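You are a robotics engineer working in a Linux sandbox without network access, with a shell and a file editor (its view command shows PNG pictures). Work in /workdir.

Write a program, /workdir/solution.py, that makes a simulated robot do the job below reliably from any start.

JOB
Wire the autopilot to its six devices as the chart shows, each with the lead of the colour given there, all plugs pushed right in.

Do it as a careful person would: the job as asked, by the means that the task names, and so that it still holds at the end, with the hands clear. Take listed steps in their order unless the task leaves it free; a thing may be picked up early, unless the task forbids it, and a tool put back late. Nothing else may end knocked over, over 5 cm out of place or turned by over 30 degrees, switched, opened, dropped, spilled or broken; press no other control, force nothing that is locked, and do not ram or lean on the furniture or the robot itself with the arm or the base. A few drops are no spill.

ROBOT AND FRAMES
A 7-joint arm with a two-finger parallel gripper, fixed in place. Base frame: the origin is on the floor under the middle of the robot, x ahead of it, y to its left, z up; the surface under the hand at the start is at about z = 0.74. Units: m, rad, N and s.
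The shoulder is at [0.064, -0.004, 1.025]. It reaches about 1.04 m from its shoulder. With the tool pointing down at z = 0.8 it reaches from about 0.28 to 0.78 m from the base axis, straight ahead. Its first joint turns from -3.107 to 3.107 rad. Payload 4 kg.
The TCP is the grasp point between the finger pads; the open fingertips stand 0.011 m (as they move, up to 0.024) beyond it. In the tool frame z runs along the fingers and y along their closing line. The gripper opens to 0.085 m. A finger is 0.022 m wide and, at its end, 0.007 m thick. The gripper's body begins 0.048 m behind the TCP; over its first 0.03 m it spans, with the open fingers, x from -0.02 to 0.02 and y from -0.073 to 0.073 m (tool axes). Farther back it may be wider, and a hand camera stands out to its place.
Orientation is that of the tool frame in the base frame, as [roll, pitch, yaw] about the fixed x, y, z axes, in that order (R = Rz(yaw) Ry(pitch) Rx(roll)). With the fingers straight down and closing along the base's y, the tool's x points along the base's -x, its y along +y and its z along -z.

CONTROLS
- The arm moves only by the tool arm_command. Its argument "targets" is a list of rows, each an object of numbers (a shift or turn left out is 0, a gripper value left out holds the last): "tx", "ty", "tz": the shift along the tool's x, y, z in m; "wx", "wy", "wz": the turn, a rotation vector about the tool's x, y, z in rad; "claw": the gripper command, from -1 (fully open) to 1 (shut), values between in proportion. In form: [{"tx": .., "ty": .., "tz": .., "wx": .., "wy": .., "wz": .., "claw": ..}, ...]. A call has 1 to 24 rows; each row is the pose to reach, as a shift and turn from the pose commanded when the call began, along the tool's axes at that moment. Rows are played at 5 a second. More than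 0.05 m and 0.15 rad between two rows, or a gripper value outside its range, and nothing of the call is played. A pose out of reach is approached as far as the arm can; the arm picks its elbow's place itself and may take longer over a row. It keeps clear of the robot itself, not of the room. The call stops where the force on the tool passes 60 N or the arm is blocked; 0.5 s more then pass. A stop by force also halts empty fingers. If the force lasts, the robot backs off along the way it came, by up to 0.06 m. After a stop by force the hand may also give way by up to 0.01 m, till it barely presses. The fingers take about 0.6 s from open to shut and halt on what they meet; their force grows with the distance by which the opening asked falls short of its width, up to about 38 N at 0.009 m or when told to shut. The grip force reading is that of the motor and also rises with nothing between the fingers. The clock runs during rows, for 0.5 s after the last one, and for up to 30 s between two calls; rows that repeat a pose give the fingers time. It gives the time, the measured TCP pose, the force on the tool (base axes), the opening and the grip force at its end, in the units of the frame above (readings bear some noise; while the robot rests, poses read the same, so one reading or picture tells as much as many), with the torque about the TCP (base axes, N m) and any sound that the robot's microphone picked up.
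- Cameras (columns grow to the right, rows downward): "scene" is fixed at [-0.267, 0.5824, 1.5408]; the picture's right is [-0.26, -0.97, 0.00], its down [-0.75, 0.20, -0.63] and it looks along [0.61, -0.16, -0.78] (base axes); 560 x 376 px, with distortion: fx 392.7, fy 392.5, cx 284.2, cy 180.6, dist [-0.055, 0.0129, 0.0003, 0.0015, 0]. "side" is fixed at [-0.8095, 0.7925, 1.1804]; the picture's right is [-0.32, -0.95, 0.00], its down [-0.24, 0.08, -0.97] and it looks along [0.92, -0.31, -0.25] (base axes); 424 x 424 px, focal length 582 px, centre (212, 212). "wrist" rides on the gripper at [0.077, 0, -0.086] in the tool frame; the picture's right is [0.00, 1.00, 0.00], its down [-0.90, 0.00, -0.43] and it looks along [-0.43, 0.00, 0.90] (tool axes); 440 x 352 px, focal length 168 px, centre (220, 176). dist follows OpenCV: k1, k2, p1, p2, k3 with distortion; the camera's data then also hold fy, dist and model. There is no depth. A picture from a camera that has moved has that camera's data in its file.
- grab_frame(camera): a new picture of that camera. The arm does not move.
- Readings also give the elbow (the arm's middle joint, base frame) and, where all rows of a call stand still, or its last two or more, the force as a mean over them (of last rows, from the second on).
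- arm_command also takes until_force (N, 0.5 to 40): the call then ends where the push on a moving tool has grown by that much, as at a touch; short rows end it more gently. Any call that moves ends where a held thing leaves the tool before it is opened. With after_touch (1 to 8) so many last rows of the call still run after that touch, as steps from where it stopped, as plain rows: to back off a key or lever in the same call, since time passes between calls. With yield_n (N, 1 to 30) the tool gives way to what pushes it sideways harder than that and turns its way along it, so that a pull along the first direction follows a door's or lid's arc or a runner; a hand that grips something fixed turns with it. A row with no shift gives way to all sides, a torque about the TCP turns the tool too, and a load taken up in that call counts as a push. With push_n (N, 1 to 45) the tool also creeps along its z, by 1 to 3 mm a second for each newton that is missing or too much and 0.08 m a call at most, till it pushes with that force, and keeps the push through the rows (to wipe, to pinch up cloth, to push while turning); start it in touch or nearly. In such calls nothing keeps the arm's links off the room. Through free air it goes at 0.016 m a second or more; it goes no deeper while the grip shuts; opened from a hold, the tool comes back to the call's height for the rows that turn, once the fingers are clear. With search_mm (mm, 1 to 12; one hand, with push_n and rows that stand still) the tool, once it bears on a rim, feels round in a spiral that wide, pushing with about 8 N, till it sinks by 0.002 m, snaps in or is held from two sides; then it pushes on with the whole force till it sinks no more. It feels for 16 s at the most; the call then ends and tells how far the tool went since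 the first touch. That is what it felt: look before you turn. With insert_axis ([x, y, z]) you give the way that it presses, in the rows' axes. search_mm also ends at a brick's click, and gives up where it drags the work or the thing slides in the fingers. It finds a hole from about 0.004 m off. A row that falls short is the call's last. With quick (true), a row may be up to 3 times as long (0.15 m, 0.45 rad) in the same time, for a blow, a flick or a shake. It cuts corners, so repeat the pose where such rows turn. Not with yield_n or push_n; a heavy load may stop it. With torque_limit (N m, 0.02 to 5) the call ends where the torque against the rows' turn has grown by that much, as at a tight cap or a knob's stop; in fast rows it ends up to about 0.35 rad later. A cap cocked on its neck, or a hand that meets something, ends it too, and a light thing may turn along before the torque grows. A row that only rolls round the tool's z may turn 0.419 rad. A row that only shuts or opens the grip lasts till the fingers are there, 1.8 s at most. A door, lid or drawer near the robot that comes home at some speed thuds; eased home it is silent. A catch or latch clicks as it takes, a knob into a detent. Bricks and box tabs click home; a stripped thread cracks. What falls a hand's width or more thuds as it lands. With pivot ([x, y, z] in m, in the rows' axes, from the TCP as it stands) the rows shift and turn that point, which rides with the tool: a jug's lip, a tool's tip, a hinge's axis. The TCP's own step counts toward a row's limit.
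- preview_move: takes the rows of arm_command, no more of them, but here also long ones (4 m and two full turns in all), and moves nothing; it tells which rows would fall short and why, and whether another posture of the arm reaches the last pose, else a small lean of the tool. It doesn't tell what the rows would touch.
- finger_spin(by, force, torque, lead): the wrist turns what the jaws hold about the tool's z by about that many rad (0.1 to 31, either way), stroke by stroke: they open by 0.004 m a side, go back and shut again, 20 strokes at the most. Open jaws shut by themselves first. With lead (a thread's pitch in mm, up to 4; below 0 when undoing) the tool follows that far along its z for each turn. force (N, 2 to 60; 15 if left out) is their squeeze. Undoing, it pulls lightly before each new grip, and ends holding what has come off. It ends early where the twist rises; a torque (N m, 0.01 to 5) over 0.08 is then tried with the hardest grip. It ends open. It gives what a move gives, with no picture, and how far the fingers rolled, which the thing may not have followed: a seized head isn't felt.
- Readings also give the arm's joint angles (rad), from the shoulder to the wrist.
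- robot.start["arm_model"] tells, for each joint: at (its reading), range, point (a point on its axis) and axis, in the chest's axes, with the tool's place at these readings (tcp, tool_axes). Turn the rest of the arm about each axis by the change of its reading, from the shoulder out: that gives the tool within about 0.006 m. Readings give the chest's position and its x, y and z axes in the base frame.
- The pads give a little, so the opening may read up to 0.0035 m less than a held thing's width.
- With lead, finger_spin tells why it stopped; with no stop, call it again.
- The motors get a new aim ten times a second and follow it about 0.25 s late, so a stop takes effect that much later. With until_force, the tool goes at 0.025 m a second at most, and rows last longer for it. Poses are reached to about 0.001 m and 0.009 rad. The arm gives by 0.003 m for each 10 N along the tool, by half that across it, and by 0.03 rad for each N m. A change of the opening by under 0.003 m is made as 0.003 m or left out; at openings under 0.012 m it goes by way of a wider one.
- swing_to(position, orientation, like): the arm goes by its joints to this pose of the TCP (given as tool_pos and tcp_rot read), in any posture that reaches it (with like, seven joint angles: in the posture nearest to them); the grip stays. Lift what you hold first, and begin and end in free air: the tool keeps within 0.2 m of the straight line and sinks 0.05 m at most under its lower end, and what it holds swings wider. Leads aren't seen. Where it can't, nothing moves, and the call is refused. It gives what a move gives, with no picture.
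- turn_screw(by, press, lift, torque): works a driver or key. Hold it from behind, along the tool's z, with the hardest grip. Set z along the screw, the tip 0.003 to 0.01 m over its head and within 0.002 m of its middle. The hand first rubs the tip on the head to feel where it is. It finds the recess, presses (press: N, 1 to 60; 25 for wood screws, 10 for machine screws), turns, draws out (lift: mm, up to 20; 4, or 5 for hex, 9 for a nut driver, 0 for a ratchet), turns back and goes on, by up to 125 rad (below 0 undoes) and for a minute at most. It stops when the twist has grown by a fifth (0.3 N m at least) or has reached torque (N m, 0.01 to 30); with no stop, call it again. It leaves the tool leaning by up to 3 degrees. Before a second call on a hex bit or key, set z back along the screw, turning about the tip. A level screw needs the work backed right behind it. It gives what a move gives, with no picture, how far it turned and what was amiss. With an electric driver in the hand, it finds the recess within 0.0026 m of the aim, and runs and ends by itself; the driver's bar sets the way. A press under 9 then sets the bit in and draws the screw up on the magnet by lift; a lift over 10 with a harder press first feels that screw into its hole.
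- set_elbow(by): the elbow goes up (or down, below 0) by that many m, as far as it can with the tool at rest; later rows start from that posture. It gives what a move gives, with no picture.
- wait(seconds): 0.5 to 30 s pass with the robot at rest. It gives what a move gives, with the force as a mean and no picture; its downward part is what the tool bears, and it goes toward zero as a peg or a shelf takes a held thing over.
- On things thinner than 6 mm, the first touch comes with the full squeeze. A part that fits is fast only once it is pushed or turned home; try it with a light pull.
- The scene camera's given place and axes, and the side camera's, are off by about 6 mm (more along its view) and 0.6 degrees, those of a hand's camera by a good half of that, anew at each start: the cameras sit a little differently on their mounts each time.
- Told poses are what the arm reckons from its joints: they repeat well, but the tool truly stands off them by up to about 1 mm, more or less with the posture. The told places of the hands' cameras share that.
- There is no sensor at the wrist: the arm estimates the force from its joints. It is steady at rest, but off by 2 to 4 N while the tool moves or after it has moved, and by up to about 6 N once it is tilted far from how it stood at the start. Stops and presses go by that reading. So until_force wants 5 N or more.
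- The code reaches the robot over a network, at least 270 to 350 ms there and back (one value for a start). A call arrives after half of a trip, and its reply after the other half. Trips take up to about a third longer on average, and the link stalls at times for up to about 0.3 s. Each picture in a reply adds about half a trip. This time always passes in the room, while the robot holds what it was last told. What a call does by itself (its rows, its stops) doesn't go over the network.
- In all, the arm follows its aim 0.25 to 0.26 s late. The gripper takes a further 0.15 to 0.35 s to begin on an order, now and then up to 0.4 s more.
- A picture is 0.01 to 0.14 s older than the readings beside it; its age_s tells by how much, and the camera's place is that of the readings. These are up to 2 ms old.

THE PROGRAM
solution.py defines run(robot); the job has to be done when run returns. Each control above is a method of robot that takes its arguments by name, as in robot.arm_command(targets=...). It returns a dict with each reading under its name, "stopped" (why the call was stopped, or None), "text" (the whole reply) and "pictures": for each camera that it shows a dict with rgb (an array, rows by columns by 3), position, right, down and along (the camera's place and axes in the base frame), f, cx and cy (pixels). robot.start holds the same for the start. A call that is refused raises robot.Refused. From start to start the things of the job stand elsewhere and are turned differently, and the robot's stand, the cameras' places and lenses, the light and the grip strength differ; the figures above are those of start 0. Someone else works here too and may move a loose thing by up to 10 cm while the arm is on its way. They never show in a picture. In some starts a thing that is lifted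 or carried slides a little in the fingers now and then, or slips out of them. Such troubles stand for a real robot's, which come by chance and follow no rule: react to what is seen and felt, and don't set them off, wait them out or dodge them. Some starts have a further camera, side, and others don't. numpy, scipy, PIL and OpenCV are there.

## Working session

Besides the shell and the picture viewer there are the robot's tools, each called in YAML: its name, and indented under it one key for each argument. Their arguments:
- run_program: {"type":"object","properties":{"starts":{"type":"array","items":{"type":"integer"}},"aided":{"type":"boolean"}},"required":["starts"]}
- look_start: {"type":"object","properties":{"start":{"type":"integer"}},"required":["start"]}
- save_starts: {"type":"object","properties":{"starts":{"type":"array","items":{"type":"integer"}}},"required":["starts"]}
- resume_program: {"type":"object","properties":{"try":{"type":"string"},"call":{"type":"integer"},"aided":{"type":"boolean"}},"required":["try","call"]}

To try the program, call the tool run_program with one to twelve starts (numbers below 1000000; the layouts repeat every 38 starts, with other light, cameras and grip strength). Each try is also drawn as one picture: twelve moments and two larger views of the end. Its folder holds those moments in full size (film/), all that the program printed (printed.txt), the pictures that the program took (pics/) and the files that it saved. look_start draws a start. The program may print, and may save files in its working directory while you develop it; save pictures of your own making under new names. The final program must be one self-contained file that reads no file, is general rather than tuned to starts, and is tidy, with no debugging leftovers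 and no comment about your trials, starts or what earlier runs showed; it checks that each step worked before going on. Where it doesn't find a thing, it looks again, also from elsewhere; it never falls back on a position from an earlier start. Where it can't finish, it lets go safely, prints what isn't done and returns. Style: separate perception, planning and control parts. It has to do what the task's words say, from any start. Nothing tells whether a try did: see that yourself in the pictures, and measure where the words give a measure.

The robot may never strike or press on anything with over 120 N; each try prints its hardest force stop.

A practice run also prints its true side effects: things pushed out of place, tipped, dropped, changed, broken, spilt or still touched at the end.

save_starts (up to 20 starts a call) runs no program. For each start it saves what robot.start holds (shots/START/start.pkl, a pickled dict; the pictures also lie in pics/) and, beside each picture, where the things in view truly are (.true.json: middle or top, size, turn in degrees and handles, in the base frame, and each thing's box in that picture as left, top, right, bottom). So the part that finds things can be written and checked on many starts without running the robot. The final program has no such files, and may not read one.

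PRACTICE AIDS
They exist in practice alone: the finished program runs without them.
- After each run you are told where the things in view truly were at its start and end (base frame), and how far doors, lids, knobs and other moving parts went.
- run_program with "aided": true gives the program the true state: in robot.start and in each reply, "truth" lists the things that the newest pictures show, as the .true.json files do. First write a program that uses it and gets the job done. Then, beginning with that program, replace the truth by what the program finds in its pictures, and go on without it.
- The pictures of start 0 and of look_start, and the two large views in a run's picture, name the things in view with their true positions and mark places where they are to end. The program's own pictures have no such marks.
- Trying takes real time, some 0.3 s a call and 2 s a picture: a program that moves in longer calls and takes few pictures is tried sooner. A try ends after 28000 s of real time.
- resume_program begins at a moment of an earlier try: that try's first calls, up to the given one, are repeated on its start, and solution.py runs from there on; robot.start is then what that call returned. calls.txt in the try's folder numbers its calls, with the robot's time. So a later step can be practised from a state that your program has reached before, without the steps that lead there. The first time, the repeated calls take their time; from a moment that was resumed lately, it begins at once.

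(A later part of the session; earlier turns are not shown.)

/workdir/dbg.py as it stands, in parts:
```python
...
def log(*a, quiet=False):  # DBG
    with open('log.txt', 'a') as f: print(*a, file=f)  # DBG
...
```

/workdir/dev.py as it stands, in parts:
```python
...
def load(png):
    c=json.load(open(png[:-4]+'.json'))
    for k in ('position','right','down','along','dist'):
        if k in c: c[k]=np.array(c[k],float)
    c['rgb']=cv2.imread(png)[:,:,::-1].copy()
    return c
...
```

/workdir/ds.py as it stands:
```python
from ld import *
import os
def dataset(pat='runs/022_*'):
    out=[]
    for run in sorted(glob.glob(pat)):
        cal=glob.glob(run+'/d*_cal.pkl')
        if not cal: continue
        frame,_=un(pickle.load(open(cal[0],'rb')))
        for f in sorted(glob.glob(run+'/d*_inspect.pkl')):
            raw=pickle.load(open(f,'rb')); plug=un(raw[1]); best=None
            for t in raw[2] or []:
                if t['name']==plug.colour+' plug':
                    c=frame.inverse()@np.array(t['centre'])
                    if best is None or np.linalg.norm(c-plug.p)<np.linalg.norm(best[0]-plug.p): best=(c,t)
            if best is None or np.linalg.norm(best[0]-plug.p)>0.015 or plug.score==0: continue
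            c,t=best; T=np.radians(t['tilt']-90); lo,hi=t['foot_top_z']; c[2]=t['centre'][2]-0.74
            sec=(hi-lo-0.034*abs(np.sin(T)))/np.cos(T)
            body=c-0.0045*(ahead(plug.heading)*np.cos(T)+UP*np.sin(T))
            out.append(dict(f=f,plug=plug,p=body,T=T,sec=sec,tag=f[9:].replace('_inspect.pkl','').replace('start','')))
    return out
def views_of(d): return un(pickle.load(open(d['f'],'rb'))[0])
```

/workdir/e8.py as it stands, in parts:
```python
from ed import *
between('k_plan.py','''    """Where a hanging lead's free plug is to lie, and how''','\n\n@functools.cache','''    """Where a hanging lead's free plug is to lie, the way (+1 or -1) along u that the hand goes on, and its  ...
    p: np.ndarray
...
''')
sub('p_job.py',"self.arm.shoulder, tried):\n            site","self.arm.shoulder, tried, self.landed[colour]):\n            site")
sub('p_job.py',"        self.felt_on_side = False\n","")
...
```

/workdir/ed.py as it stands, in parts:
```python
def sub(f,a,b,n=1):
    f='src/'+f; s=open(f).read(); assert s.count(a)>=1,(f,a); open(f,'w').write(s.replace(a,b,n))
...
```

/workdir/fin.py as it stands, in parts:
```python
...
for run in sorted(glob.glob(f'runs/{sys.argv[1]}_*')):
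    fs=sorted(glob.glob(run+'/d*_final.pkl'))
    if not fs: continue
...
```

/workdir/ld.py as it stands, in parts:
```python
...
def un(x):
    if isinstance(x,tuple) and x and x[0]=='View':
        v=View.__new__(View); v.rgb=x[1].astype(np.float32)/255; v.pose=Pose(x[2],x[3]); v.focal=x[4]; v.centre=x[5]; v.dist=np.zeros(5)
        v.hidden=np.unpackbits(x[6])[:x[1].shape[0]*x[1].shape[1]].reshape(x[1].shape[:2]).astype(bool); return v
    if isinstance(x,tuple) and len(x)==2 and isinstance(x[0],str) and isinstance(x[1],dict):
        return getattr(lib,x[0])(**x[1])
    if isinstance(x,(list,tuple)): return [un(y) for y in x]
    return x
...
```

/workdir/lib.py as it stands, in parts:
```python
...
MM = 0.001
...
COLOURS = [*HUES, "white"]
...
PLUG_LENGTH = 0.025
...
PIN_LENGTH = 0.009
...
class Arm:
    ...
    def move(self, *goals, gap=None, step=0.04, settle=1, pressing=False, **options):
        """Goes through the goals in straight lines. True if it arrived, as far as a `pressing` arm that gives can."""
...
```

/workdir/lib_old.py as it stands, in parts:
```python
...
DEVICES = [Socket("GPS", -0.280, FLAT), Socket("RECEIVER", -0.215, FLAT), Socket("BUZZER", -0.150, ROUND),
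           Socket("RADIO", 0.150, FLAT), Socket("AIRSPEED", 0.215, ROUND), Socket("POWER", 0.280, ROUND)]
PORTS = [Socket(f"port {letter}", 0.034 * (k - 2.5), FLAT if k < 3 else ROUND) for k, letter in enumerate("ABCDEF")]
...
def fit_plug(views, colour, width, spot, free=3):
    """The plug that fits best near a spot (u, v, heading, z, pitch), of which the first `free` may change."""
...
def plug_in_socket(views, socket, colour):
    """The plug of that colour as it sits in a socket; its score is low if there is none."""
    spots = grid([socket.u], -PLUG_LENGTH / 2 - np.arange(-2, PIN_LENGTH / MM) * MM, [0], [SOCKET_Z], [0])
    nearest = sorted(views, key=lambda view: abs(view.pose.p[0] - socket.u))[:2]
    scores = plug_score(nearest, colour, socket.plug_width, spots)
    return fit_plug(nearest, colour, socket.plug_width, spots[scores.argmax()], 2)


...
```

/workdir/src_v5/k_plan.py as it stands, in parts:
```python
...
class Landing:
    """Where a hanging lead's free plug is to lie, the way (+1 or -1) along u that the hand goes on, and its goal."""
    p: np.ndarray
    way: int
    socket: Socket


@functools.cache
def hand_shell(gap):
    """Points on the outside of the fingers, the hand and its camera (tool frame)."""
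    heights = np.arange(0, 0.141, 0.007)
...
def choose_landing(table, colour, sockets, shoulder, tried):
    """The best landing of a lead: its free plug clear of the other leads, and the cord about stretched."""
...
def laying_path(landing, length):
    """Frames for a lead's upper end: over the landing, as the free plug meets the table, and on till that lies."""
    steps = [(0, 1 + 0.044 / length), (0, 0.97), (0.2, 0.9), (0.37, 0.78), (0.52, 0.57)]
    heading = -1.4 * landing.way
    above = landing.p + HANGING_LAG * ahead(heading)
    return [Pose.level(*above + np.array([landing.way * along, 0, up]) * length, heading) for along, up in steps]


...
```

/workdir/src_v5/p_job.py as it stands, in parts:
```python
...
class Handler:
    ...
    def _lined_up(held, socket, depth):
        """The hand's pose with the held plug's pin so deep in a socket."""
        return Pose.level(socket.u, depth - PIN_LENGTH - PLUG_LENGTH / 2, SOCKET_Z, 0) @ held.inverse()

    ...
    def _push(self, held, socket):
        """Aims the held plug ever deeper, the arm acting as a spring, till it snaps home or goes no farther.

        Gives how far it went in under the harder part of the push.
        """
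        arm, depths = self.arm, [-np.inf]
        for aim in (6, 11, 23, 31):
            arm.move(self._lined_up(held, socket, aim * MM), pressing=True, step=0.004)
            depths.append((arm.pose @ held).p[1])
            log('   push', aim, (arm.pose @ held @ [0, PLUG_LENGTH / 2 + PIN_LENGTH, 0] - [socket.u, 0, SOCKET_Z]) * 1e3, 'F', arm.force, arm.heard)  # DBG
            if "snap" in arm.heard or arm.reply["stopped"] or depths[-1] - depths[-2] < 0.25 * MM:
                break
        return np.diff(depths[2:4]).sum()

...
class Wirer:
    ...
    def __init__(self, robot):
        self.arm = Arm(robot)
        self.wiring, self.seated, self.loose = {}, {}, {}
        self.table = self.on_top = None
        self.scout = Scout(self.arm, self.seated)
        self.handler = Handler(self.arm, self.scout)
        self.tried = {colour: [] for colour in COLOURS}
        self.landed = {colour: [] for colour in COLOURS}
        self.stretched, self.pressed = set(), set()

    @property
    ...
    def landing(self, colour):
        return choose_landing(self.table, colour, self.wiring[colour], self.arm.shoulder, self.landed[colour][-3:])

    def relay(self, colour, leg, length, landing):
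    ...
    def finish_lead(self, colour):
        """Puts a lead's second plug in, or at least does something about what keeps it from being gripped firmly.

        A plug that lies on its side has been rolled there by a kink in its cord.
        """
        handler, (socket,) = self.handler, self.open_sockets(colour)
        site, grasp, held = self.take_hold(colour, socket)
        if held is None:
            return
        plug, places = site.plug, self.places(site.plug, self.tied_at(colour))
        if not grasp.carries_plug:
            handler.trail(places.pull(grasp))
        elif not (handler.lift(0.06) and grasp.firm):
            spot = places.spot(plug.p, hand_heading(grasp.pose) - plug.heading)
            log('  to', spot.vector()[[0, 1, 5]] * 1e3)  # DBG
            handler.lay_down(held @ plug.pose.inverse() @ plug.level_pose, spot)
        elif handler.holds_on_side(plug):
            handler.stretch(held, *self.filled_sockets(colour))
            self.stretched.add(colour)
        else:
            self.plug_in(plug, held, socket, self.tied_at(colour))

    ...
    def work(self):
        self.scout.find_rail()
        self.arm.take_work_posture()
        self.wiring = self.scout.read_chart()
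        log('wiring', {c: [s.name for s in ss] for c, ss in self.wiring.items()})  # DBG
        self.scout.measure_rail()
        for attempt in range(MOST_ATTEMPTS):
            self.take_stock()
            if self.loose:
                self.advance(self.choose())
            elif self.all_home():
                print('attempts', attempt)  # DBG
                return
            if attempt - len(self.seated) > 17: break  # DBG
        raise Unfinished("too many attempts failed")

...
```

View /workdir/v/a.png

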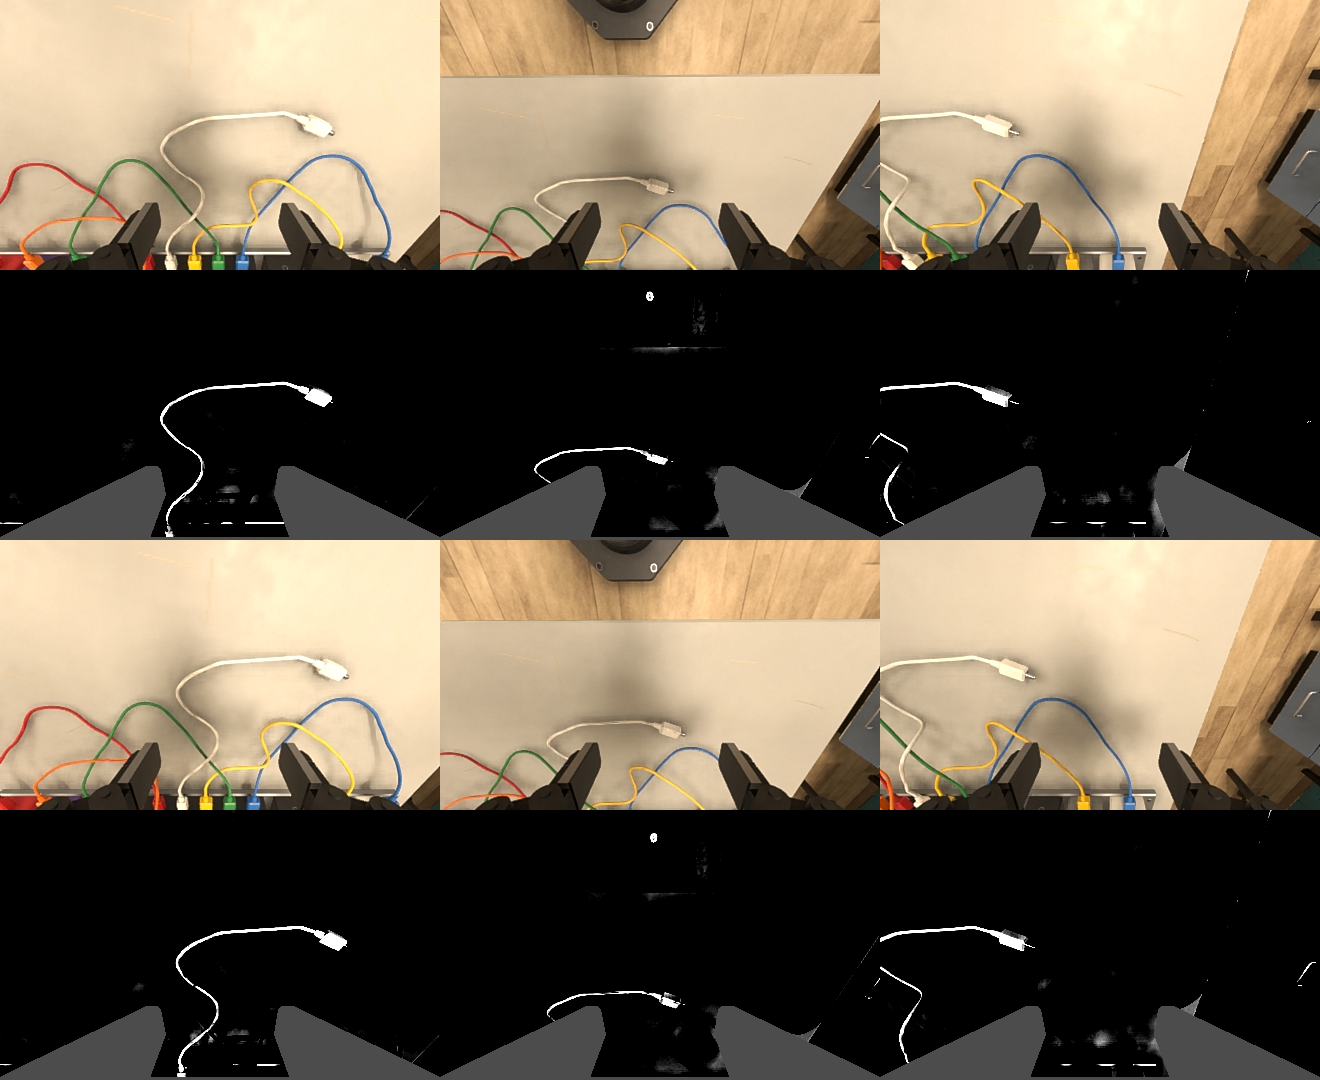

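```bash
cd /workdir && cat > t50.py <<'E'
from ds import *
import lib_old
res=[]
for run in sorted(glob.glob('runs/026_*')):
    for f in sorted(glob.glob(run+'/d*_inspect.pkl'))[::3]:
        raw=pickle.load(open(f,'rb')); plug=un(raw[1]); row=[]
        if plug.score==0: continue
        for fn in (lib_old.lead_maps,lib.lead_maps):
            views=un(raw[0])
            for v in views: v.__dict__['leads']=fn(v)
            p=fit_plug(views,plug.colour,plug.width,plug.spot); row+=[p.score,*p.p[:2]*1e3]
        d=np.subtract(row[3:],row[:3]); res.append(d)
        if abs(d[0])>.03 or np.abs(d[1:]).max()>.3: print(f[5:],plug.colour,d)
    f=sorted(glob.glob(run+'/d*_final.pkl'))[-1]; raw=pickle.load(open(f,'rb')); out=[]
    for fn in (lib_old.lead_maps,lib.lead_maps):
        views=un(raw[0])
        for v in views: v.__dict__['leads']=fn(v)
        out.append([plug_in_socket(views,s,c).score for s,c in zip(DEVICES+PORTS,'blue yellow white green orange red blue green yellow white red orange'.split())])
    print(run[5:],np.round(np.min(out,1),2),np.round(np.diff(out,axis=0).min(),2))
print(len(res),np.abs(res).mean(0))
E
python3 t50.py; python3 lg.py 026; python3 lg.py 026_start20 SU;  python3 lg.py 026_start24 SU
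```

```text
026_start11 [0.79 0.79] -0.0
026_start15 [0.81 0.81] -0.0
026_start16 [0.78 0.78] -0.0
026_start18 [0.79 0.79] -0.0
026_start19 [0.83 0.83] -0.0
026_start2 [0.76 0.76] -0.0
026_start20 [0.81 0.81] -0.0
026_start21 [0.75 0.75] -0.0
026_start23 [0.78 0.78] -0.0
026_start24 [0.82 0.82] -0.0
026_start25/d016_inspect.pkl yellow [ 0.16  0.55 -0.32]
026_start25/d077_inspect.pkl white [ 0.14 -0.12 -0.17]
026_start25 [0.52 0.6 ] -0.0
026_start29 [0.74 0.74] -0.0
77 [0.   0.01 0.01]
026_start11 ...aa.....r.aSU..3 1466s attempts 19
026_start15 ......r...... 1107s attempts 13
026_start16 r2...r.....4r.. 1318s attempts 15
026_start18 .a.........r.. 1134s attempts 15
026_start19 ......rg.a..... 1148s attempts 15
026_start2 ....rrggr...2gr.pIapU5I.. 2025s attempts 26
026_start20 .........a.r.SUSUSU4 1667s attempts 20
026_start21 .a.......r.... 1137s attempts 14
026_start23 ............ 971s attempts 13
026_start24 ........rg.SUSU.r.. 1664s attempts 19
026_start25 ...a5....r.a.r.xxxxU. 1613s attempts 21
026_start29 ..2...BrgBr..r.a... 1487s attempts 19
026_start20 .........a.r.SUSUSU4 1667s attempts 20
   1114s blueB #55 -137,-221,10 h-0.3 true(-4,3,1 T0 y-24) f2.5 gap12.8 F ! stretch [-11.91   3.38  -2.66] [-1.77 -0.34 -1.5 ]
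   1190s blueB L(-290,-210 > c0.3)  pop unplug [ 0.57  0.42 -1.  ] 0.0172 before true(-1,5,3 T-2 y0) | 1.5/11 3.5/18 7.7/33 OK
   1282s blueB #60 -309,-189,11 h1.0 true(5,4,0 T0 y-21) f2.5 gap13.2 F ! stretch [-8.59  2.31 -2.4 ] [-2.9  0.1 -1.5]
   1380s blueB L(-290,-170 > c0.7)  pop unplug [ 0.86  0.84 -0.9 ] 0.0172 before true(-1,4,2 T-1 y-1) | 2.8/8 4.5/15 9.6/31 OK
   1472s blueB #65 -270,-206,6 h1.5 true(2,0,6 T3 y95) f0.0 gap13.2 F ! stretch [-6.06  1.78 -2.03] [-3.9  -1.16 -1.3 ]
   1570s blueB L(-250,-210 > c0.0)  pop unplug [ 0.64  0.49 -1.3 ] 0.0172 before true(-1,4,3 T-1 y-1) | 2.4/10 4.2/15 8.8/32 OK
026_start24 ........rg.SUSU.r.. 1664s attempts 19
   998s yellowB #48 -182,-202,11 h1.1 true(2,1,-2 T-5 y88) f2.5 gap13.3 F ! stretch [-9.78  2.45 -2.13] [-1.39  1.02  0.6 ]
   1091s yellowB L(-220,-210 > c0.5)  pop unplug [1.   0.39 0.7 ] 0.0171 before true(-0,1,0 T0 y179) | 2.8/7 4.7/14 9.7/29 OK
   1187s yellowB #53 -198,-247,6 h1.5 true(0,0,1 T0 y-9) f0.0 gap12.9 F ! stretch [-7.62  1.97 -2.04] [-2.29  0.63  0.3 ]
   1288s yellowB L(-50,-210 < c0.6)  pop unplug [1.61 1.28 0.2 ] 0.0171 before true(-1,-0,0 T0 y-180) | 4.7/2 6.3/8 12.7/20 OK
```

```bash
cd /workdir && cat > t51.py <<'E'
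import glob,re,numpy as np
def nums(l): return [float(x) for x in re.findall(r'-?\d+\.?\d*(?:e[-+]?\d+)?',l)]
ok=[];bad=[]
for run in sorted(glob.glob('runs/02[36]_*')):
    seqs=[]
    for l in open(run+'/log.txt'):
        s=l.strip()
        if s.startswith('push'):
            n=nums(s)
            if n[0]==6: seqs.append([])
            seqs[-1].append((n[2],-n[5],'snap' in s))
    for q in seqs: (ok if q[-1][2] else bad).append((run[5:],q))
f=lambda q:' '.join(f'{d:.1f}/{F:.0f}' for d,F,_ in q)
ok2=sorted([x for x in ok if len(x[1])>1],key=lambda x:x[1][1][0])
print(len(ok),len(bad))
for r,q in ok2[:8]: print('ok',r,f(q))
print(np.percentile([q[1][0]-q[0][0] for r,q in ok2],[0,1,5,50]))
for r,q in bad:
    if len(q)>2: print('bad',r,f(q))
print(np.sort([round(q[1][0]-q[0][0],2) for r,q in bad if len(q)>1]))
E
python3 t51.py
```

```text
302 24
ok 026_start15 1.1/9 1.8/16 8.5/26
ok 023_start8 0.9/9 2.0/18 8.4/28
ok 026_start11 0.1/11 2.0/18 6.6/34
ok 026_start24 0.7/11 2.0/17 6.9/32
ok 023_start5 0.7/11 2.1/18 6.4/31
ok 023_start24 0.9/14 2.2/21 6.6/35
ok 026_start25 1.0/8 2.3/14 7.2/28
ok 023_start11 0.9/11 2.6/19 7.1/33
[0.35  0.511 0.931 1.9  ]
bad 026_start16 2.8/7 4.0/14 6.2/33 8.0/42
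bad 026_start16 3.0/8 5.6/10 6.2/31 7.7/45
bad 026_start2 -3.1/18 -2.8/29 0.8/39 1.6/42
bad 026_start2 5.8/0 10.7/0 15.7/15 15.7/32
bad 026_start2 2.5/7 2.8/15 4.5/36 6.0/43
bad 026_start2 -2.0/14 -1.8/23 -0.0/35 0.7/35
bad 026_start2 5.5/-1 9.2/4 15.9/14 16.0/28
bad 026_start20 5.9/2 7.5/9 8.5/30 10.8/37
bad 026_start20 6.3/1 7.9/6 8.6/28 8.6/40
bad 026_start20 5.7/2 6.0/10 5.9/31
[-0.08 -0.06 -0.05 -0.05 -0.03 -0.01  0.03  0.04  0.05  0.05  0.07  0.07
  0.08  0.13  0.27  0.29  0.3   0.37  1.17  1.58  1.64  2.54  3.69  4.92]
```

```bash
cd /workdir && python3 - <<'E'
from ed import *
sub('p_job.py','''        arm, depths = self.arm, [-np.inf]
        for aim in (6, 11, 23, 31):
            arm.move(self._lined_up(held, socket, aim * MM), pressing=True, step=0.004)
            depths.append((arm.pose @ held).p[1])
''','''        arm, depths = self.arm, [-2 * MM]
        for aim in (6, 11, 23, 31):
            arm.move(self._lined_up(held, socket, aim * MM), pressing=True, step=0.004)
            depths.append((arm.pose @ held).p[1] + PLUG_LENGTH / 2 + PIN_LENGTH)
''')
sub('k_plan.py','''    """Where a hanging lead's free plug is to lie, the way (+1 or -1) along u that the hand goes on, and its goal."""
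    p: np.ndarray
    way: int
    socket: Socket
''','''    """Where a hanging lead's free plug is to lie, the way (+1 or -1) along u that the hand goes on, and its goal.

    The hand faces along that way, or `crosswise` to it for a lead that is twisted by a quarter turn.
    """
    p: np.ndarray
    way: int
    socket: Socket
    crosswise: bool = False
''')
sub('k_plan.py','    heading = -1.4 * landing.way\n','    heading = 0.0 if landing.crosswise else -1.4 * landing.way\n')
sub('p_job.py','''        return choose_landing(self.table, colour, self.wiring[colour], self.arm.shoulder, self.landed[colour][-3:])
''','''        landing = choose_landing(self.table, colour, self.wiring[colour], self.arm.shoulder, self.landed[colour][-3:])
        if self.rolls[colour] % 3 == 2: log('! crosswise')  # DBG
        return replace(landing, crosswise=self.rolls[colour] % 3 == 2)
''')
sub('p_job.py','''        self.stretched, self.pressed = set(), set()
''','''        self.rolls = dict.fromkeys(COLOURS, 0)
        self.stretched, self.pressed = set(), set()
''')
sub('p_job.py','''            self.stretched.add(colour)
''','''            self.stretched.add(colour)
            self.rolls[colour] += 1
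''')
sub('p_job.py','len(self.seated) > 17','len(self.seated) > 24')
E
./mk.sh dbg.py; python3 chk.py; cat src/c_coarse.py src/d_fine.py src/e_chart.py
```

```text
undefined set()
unused set()
attrs? set()


# ---------------------------------------------------------------- perception: the rail

def paint_maps(rgb):
    """How much each pixel looks like the paint of each box."""
    hue, saturation, value = cv2.split(cv2.cvtColor(rgb, cv2.COLOR_RGB2HSV))
    value = value / np.percentile(value, 75)

    def near(centre, width):
        return ramp(hue_distance(hue, centre), width, width / 2)

    maps = {"red": near(358, 16) * ramp(saturation, 0.45, 0.6),
            "purple": near(280, 45) * ramp(saturation, 0.15, 0.3),
            "teal": near(170, 30) * ramp(saturation, 0.25, 0.4),
            "dark": ramp(value, 0.55, 0.4),
            "light": ramp(value, 0.6, 0.9) * ramp(saturation, 0.45, 0.3)}
    return {name: cv2.GaussianBlur(m.astype(np.float32), (0, 0), 1.2) for name, m in maps.items()}


def climb(score, start, steps):
    """The local maximum of a score that takes a batch of parameter rows, and its value."""
    simplex = start + np.r_[np.zeros((1, len(steps))), np.diag(steps)]
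    best = minimize(lambda x: -score(x[None])[0], start, method="Nelder-Mead",
                    options={"initial_simplex": simplex, "xatol": min(steps) / 40, "fatol": 1e-3})
    return best.x, -best.fun


def find_rail_roughly(views):
    """The rail frame to a centimetre or two, from the row of painted boxes; None if unseen."""
    maps = [paint_maps(view.rgb) for view in views]
    insides = [(box.paint, grid(box.u + np.linspace(-1, 1, 3 if box.width < 0.1 else 7) * (box.width / 2 - 7 * MM),
                                box.depth * np.array([0.14, 0.5, 0.86]), TABLE_Z + np.array([0.02, 0.042, 0.064])))
               for box in BOXES]

    def score(spots):
        return sum(np.log(0.03 + np.mean([view.sample(m[paint], placed(points, spots)).mean(-1)
                                          for view, m in zip(views, maps)], 0))
                   for paint, points in insides)

    spots = []
    for view, m in zip(views, maps):
        _, _, stats, centres = cv2.connectedComponentsWithStats((m["purple"] > 0.5).astype(np.uint8))
        for blob in np.argsort(-stats[1:, cv2.CC_STAT_AREA])[:6] + 1:
            x, y, _ = view.on_level(centres[blob], TABLE_Z + 0.045)[0]
            for yaw in np.radians(np.arange(0, 360, 5)):
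                origin = Pose.level(x, y, 0, yaw) @ [-PURPLE_BOX.u, -PURPLE_BOX.depth / 2, 0]
                if np.hypot(*origin[:2]) < 1.1:
                    spots.append([origin[0], origin[1], yaw])
    if not spots:
        return None
    spots = np.array(spots)
    (x, y, yaw), best = max((climb(score, spots[k], [0.02, 0.02, 0.06]) for k in np.argsort(-score(spots))[:3]),
                            key=lambda found: found[1])
    return Pose.level(x, y, TABLE_Z, yaw) if best > -9 else None


LABELS = np.array([[port.u, 0.0, LABEL_Z] for port in PORTS])


def label_outline(margin):
    """Points round a port's white label, from its middle; `margin` outside its edge."""
    a, b = np.add(LABEL_HALF, margin)
    run = np.linspace(-0.8, 0.8, 5)
    return np.array([[side * a, 0, t * LABEL_HALF[1]] for side in (-1, 1) for t in run]
                    + [[t * LABEL_HALF[0], 0, side * b] for side in (-1, 1) for t in run])


def label_contrast(view, grey, middles, margin):
    """How much brighter it is just inside the outline of labels at these places than just outside."""
    inner, outer = (view.sample(grey, middles[..., None, :] + label_outline(m)) for m in (-margin, margin))
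    return ((inner - outer) / (inner + outer + 0.05)).mean(-1)


def find_label_row(view):
    """The rail frame, from a view whose camera is given in a rough rail frame."""
    grey = cv2.GaussianBlur(view.rgb.mean(2), (0, 0), 0.7)
    spots = grid(np.arange(-0.06, 0.061, 0.003), np.arange(-0.05, 0.051, 0.003), np.arange(-0.15, 0.151, 0.025))

    def score(spots):
        return label_contrast(view, grey, placed(LABELS, spots), 2 * MM).mean(-1)

    (u, v, yaw), best = climb(score, spots[np.argmax(score(spots))], [0.002, 0.002, 0.02])
    return Pose.level(u, v, 0, yaw) if best > 0.12 else None


def label_pixels(view):
    """The middles of the labels that show well in a view: their places on the rail and in the picture."""
    grey = view.rgb.mean(2)
    shifts = grid(np.arange(-10, 10.1) * MM, [0], np.arange(-12, 12.1) * MM)
    row = LABELS + shifts[np.argmax(label_contrast(view, grey, LABELS + shifts[:, None], 1.5 * MM).mean(1))]
    shifts = grid(np.arange(-2.4, 2.5, 0.2) * MM, [0], np.arange(-3, 3.1, 0.2) * MM)
    contrast = label_contrast(view, grey, row + shifts[:, None], 0.8 * MM)
    clear = contrast.max(0) > max(0.1, 0.8 * np.median(contrast.max(0)))
    return LABELS[clear], view.project(row + shifts[contrast.argmax(0)])[clear]


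def fingertip_outline(margin):
    """Points on the outline of both wide open fingertips as the hand's camera sees them (tool frame)."""
    x, z = 0.0096 + margin, 0.0097 + margin
    inner, outer = FULL_GAP / 2 - margin, FULL_GAP / 2 + FINGER_THICK + margin
    corners = np.array([[x, outer, z - 0.006], [x, outer, z], [x, inner, z], [-x, inner, z], [-x, inner, z - 0.02]])
    points = np.concatenate([a + np.linspace(0.2, 0.8, 5)[:, None] * (b - a) for a, b in zip(corners, corners[1:])])
    return np.r_[points, points * [1, -1, 1]]


def fingertip_pixels(views):
    """Points on the open fingertips, and where they show in the hand camera's pictures."""
    grey = np.max([view.rgb.mean(2) for view in views], axis=0)
    lens = views[0].moved_to(CAMERA_MOUNT)

    def score(shifts):
        inner, outer = (lens.sample(grey, fingertip_outline(m) + shifts[:, None]) for m in (-0.6 * MM, 0.6 * MM))
        return ((outer - inner) / (outer + inner + 0.05)).mean(-1) * 10

    shifts = grid(*[np.arange(-18, 18.1, 1.2) * MM] * 3)
    shift, _ = climb(score, shifts[np.argmax(score(shifts))], [0.5 * MM] * 3)
    points = fingertip_outline(0)[[7, 14, 27, 34]]
    return points, lens.project(points + shift)


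def calibrate(views, table_views):
    """The rail's frame in the frame of the views, the hand camera's offset, and the misfit in pixels."""
    seen = [label_pixels(view) for view in views]
    tips, tip_pixels = fingertip_pixels(table_views)
    spread = np.array([4 * MM, 4 * MM, 6 * MM, 0.007, 0.007, 0.007])

    def label_misfit(x):
        rail, offset = Pose.level(x[0], x[1], x[2], x[3]), Pose.from_vector(x[4:])
        return np.concatenate([(view.moved_to(view.pose @ offset).project(rail @ points) - pixels).ravel()
                               for view, (points, pixels) in zip(views, seen)])

    def misfit(x):
        tip_misfit = views[0].moved_to(CAMERA_MOUNT @ Pose.from_vector(x[4:])).project(tips) - tip_pixels
        return np.r_[label_misfit(x), tip_misfit.ravel() / 0.3, x[4:] / spread, x[2] / (2 * MM)]

    x = least_squares(misfit, np.zeros(10), loss="soft_l1", x_scale=0.01).x
    errors = np.abs(label_misfit(x))
    return Pose.level(*x[:4]), Pose.from_vector(x[4:]), np.median(errors) if len(errors) >= 24 else np.inf


# ---------------------------------------------------------------- perception: the chart

def on_chart(points, spots):
    """Where points (u, height) of the drawn rail are, for each of the spots (u, v, yaw, scale) of the drawing."""
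    leaning = points @ np.array([[1, 0, 0], [0, np.sin(CHART_LEAN), np.cos(CHART_LEAN)]])
    return placed(leaning, spots[:, :3] * [0, 0, 1]) * spots[:, 3, None, None] \
        + np.c_[spots[:, :2], np.full(len(spots), DRAWING_Z)][:, None]


def find_drawing(view):
    """The spot of the row of boxes that the chart shows; None if unseen."""
    maps = paint_maps(view.rgb)

    def outline(box, margin):
        a, run = box.width / 2 + 3 * MM + margin, np.array([-0.6, 0, 0.6])
        return np.r_[grid(box.u + run * a, [-margin]), grid(box.u + np.array([-a, a]), 0.026 * (1 + run))]

    def score(spots):
        return sum(side * view.sample(maps[box.paint], on_chart(outline(box, -side * 4 * MM), spots)).mean(-1)
                   for box in BOXES[1:] for side in (1, -1))

    _, _, stats, centres = cv2.connectedComponentsWithStats((maps["purple"] > 0.5).astype(np.uint8))
    blobs = view.on_level(centres[np.argsort(-stats[1:, cv2.CC_STAT_AREA])[:6] + 1], DRAWING_Z + 0.015)
    shapes = grid([0], [0], np.linspace(-0.4, 0.4, 21), np.linspace(0.5, 0.8, 16))
    purple = on_chart(np.array([[PURPLE_BOX.u, 0.026]]), shapes)[:, 0]
    spots = np.concatenate([shapes + (blob - purple)[:, :2] @ np.eye(2, 4) for blob in blobs] or [shapes])
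    spot, best = max((climb(score, spots[k], [0.004, 0.01, 0.04, 0.02]) for k in np.argsort(-score(spots))[:4]),
                     key=lambda found: found[1])
    return spot if best > 1.2 else None


def read_wiring(view):
    """For each colour the two sockets, from left to right, that its line joins on the chart; None if unclear."""
    spot = find_drawing(view)
    if spot is None:
        return None
    us, depths = np.arange(-0.3, 0.3, 2 * MM), np.arange(0.006, 0.14, 2 * MM)
    sheet = view.sample(view.rgb, on_chart(grid(us, -depths), spot[None])[0])
    sheet = np.float32(sheet / np.median(sheet, 0)).reshape(len(us), len(depths), 3)
    hue, saturation, _ = cv2.split(cv2.cvtColor(sheet, cv2.COLOR_RGB2HSV))

    def line_match(fit, pair):
        a, b = np.sort(np.searchsorted(us, [socket.u for socket in pair]))
        stubs = np.cumsum(fit[a] + fit[b]) / np.arange(1, len(depths) + 1)
        return (stubs / 4 + fit[a:b].mean(0) / 2)[6:].max()

    pairs = [{a, b} for a in DEVICES for b in PORTS if a.plug_width == b.plug_width]
    lines = []
    for colour, (centre, width) in HUES.items():
        likeness = ramp(saturation, 0.03, 0.16) / (1 + (hue_distance(hue, centre) / width) ** 2)
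        fit = np.log(ndimage.maximum_filter(likeness, 5) + 0.03)
        lines += [(line_match(fit, pair), colour, pair) for pair in pairs]
    wiring, free = {}, set(DEVICES + PORTS)
    for match, colour, pair in sorted(lines, key=lambda line: -line[0]):
        if match > -1 and colour not in wiring and pair <= free:
            wiring[colour], free = pair, free - pair
    wiring["white"] = free
    if free not in pairs:
        return None
    return {colour: sorted(pair, key=lambda socket: socket.u) for colour, pair in wiring.items()}
```

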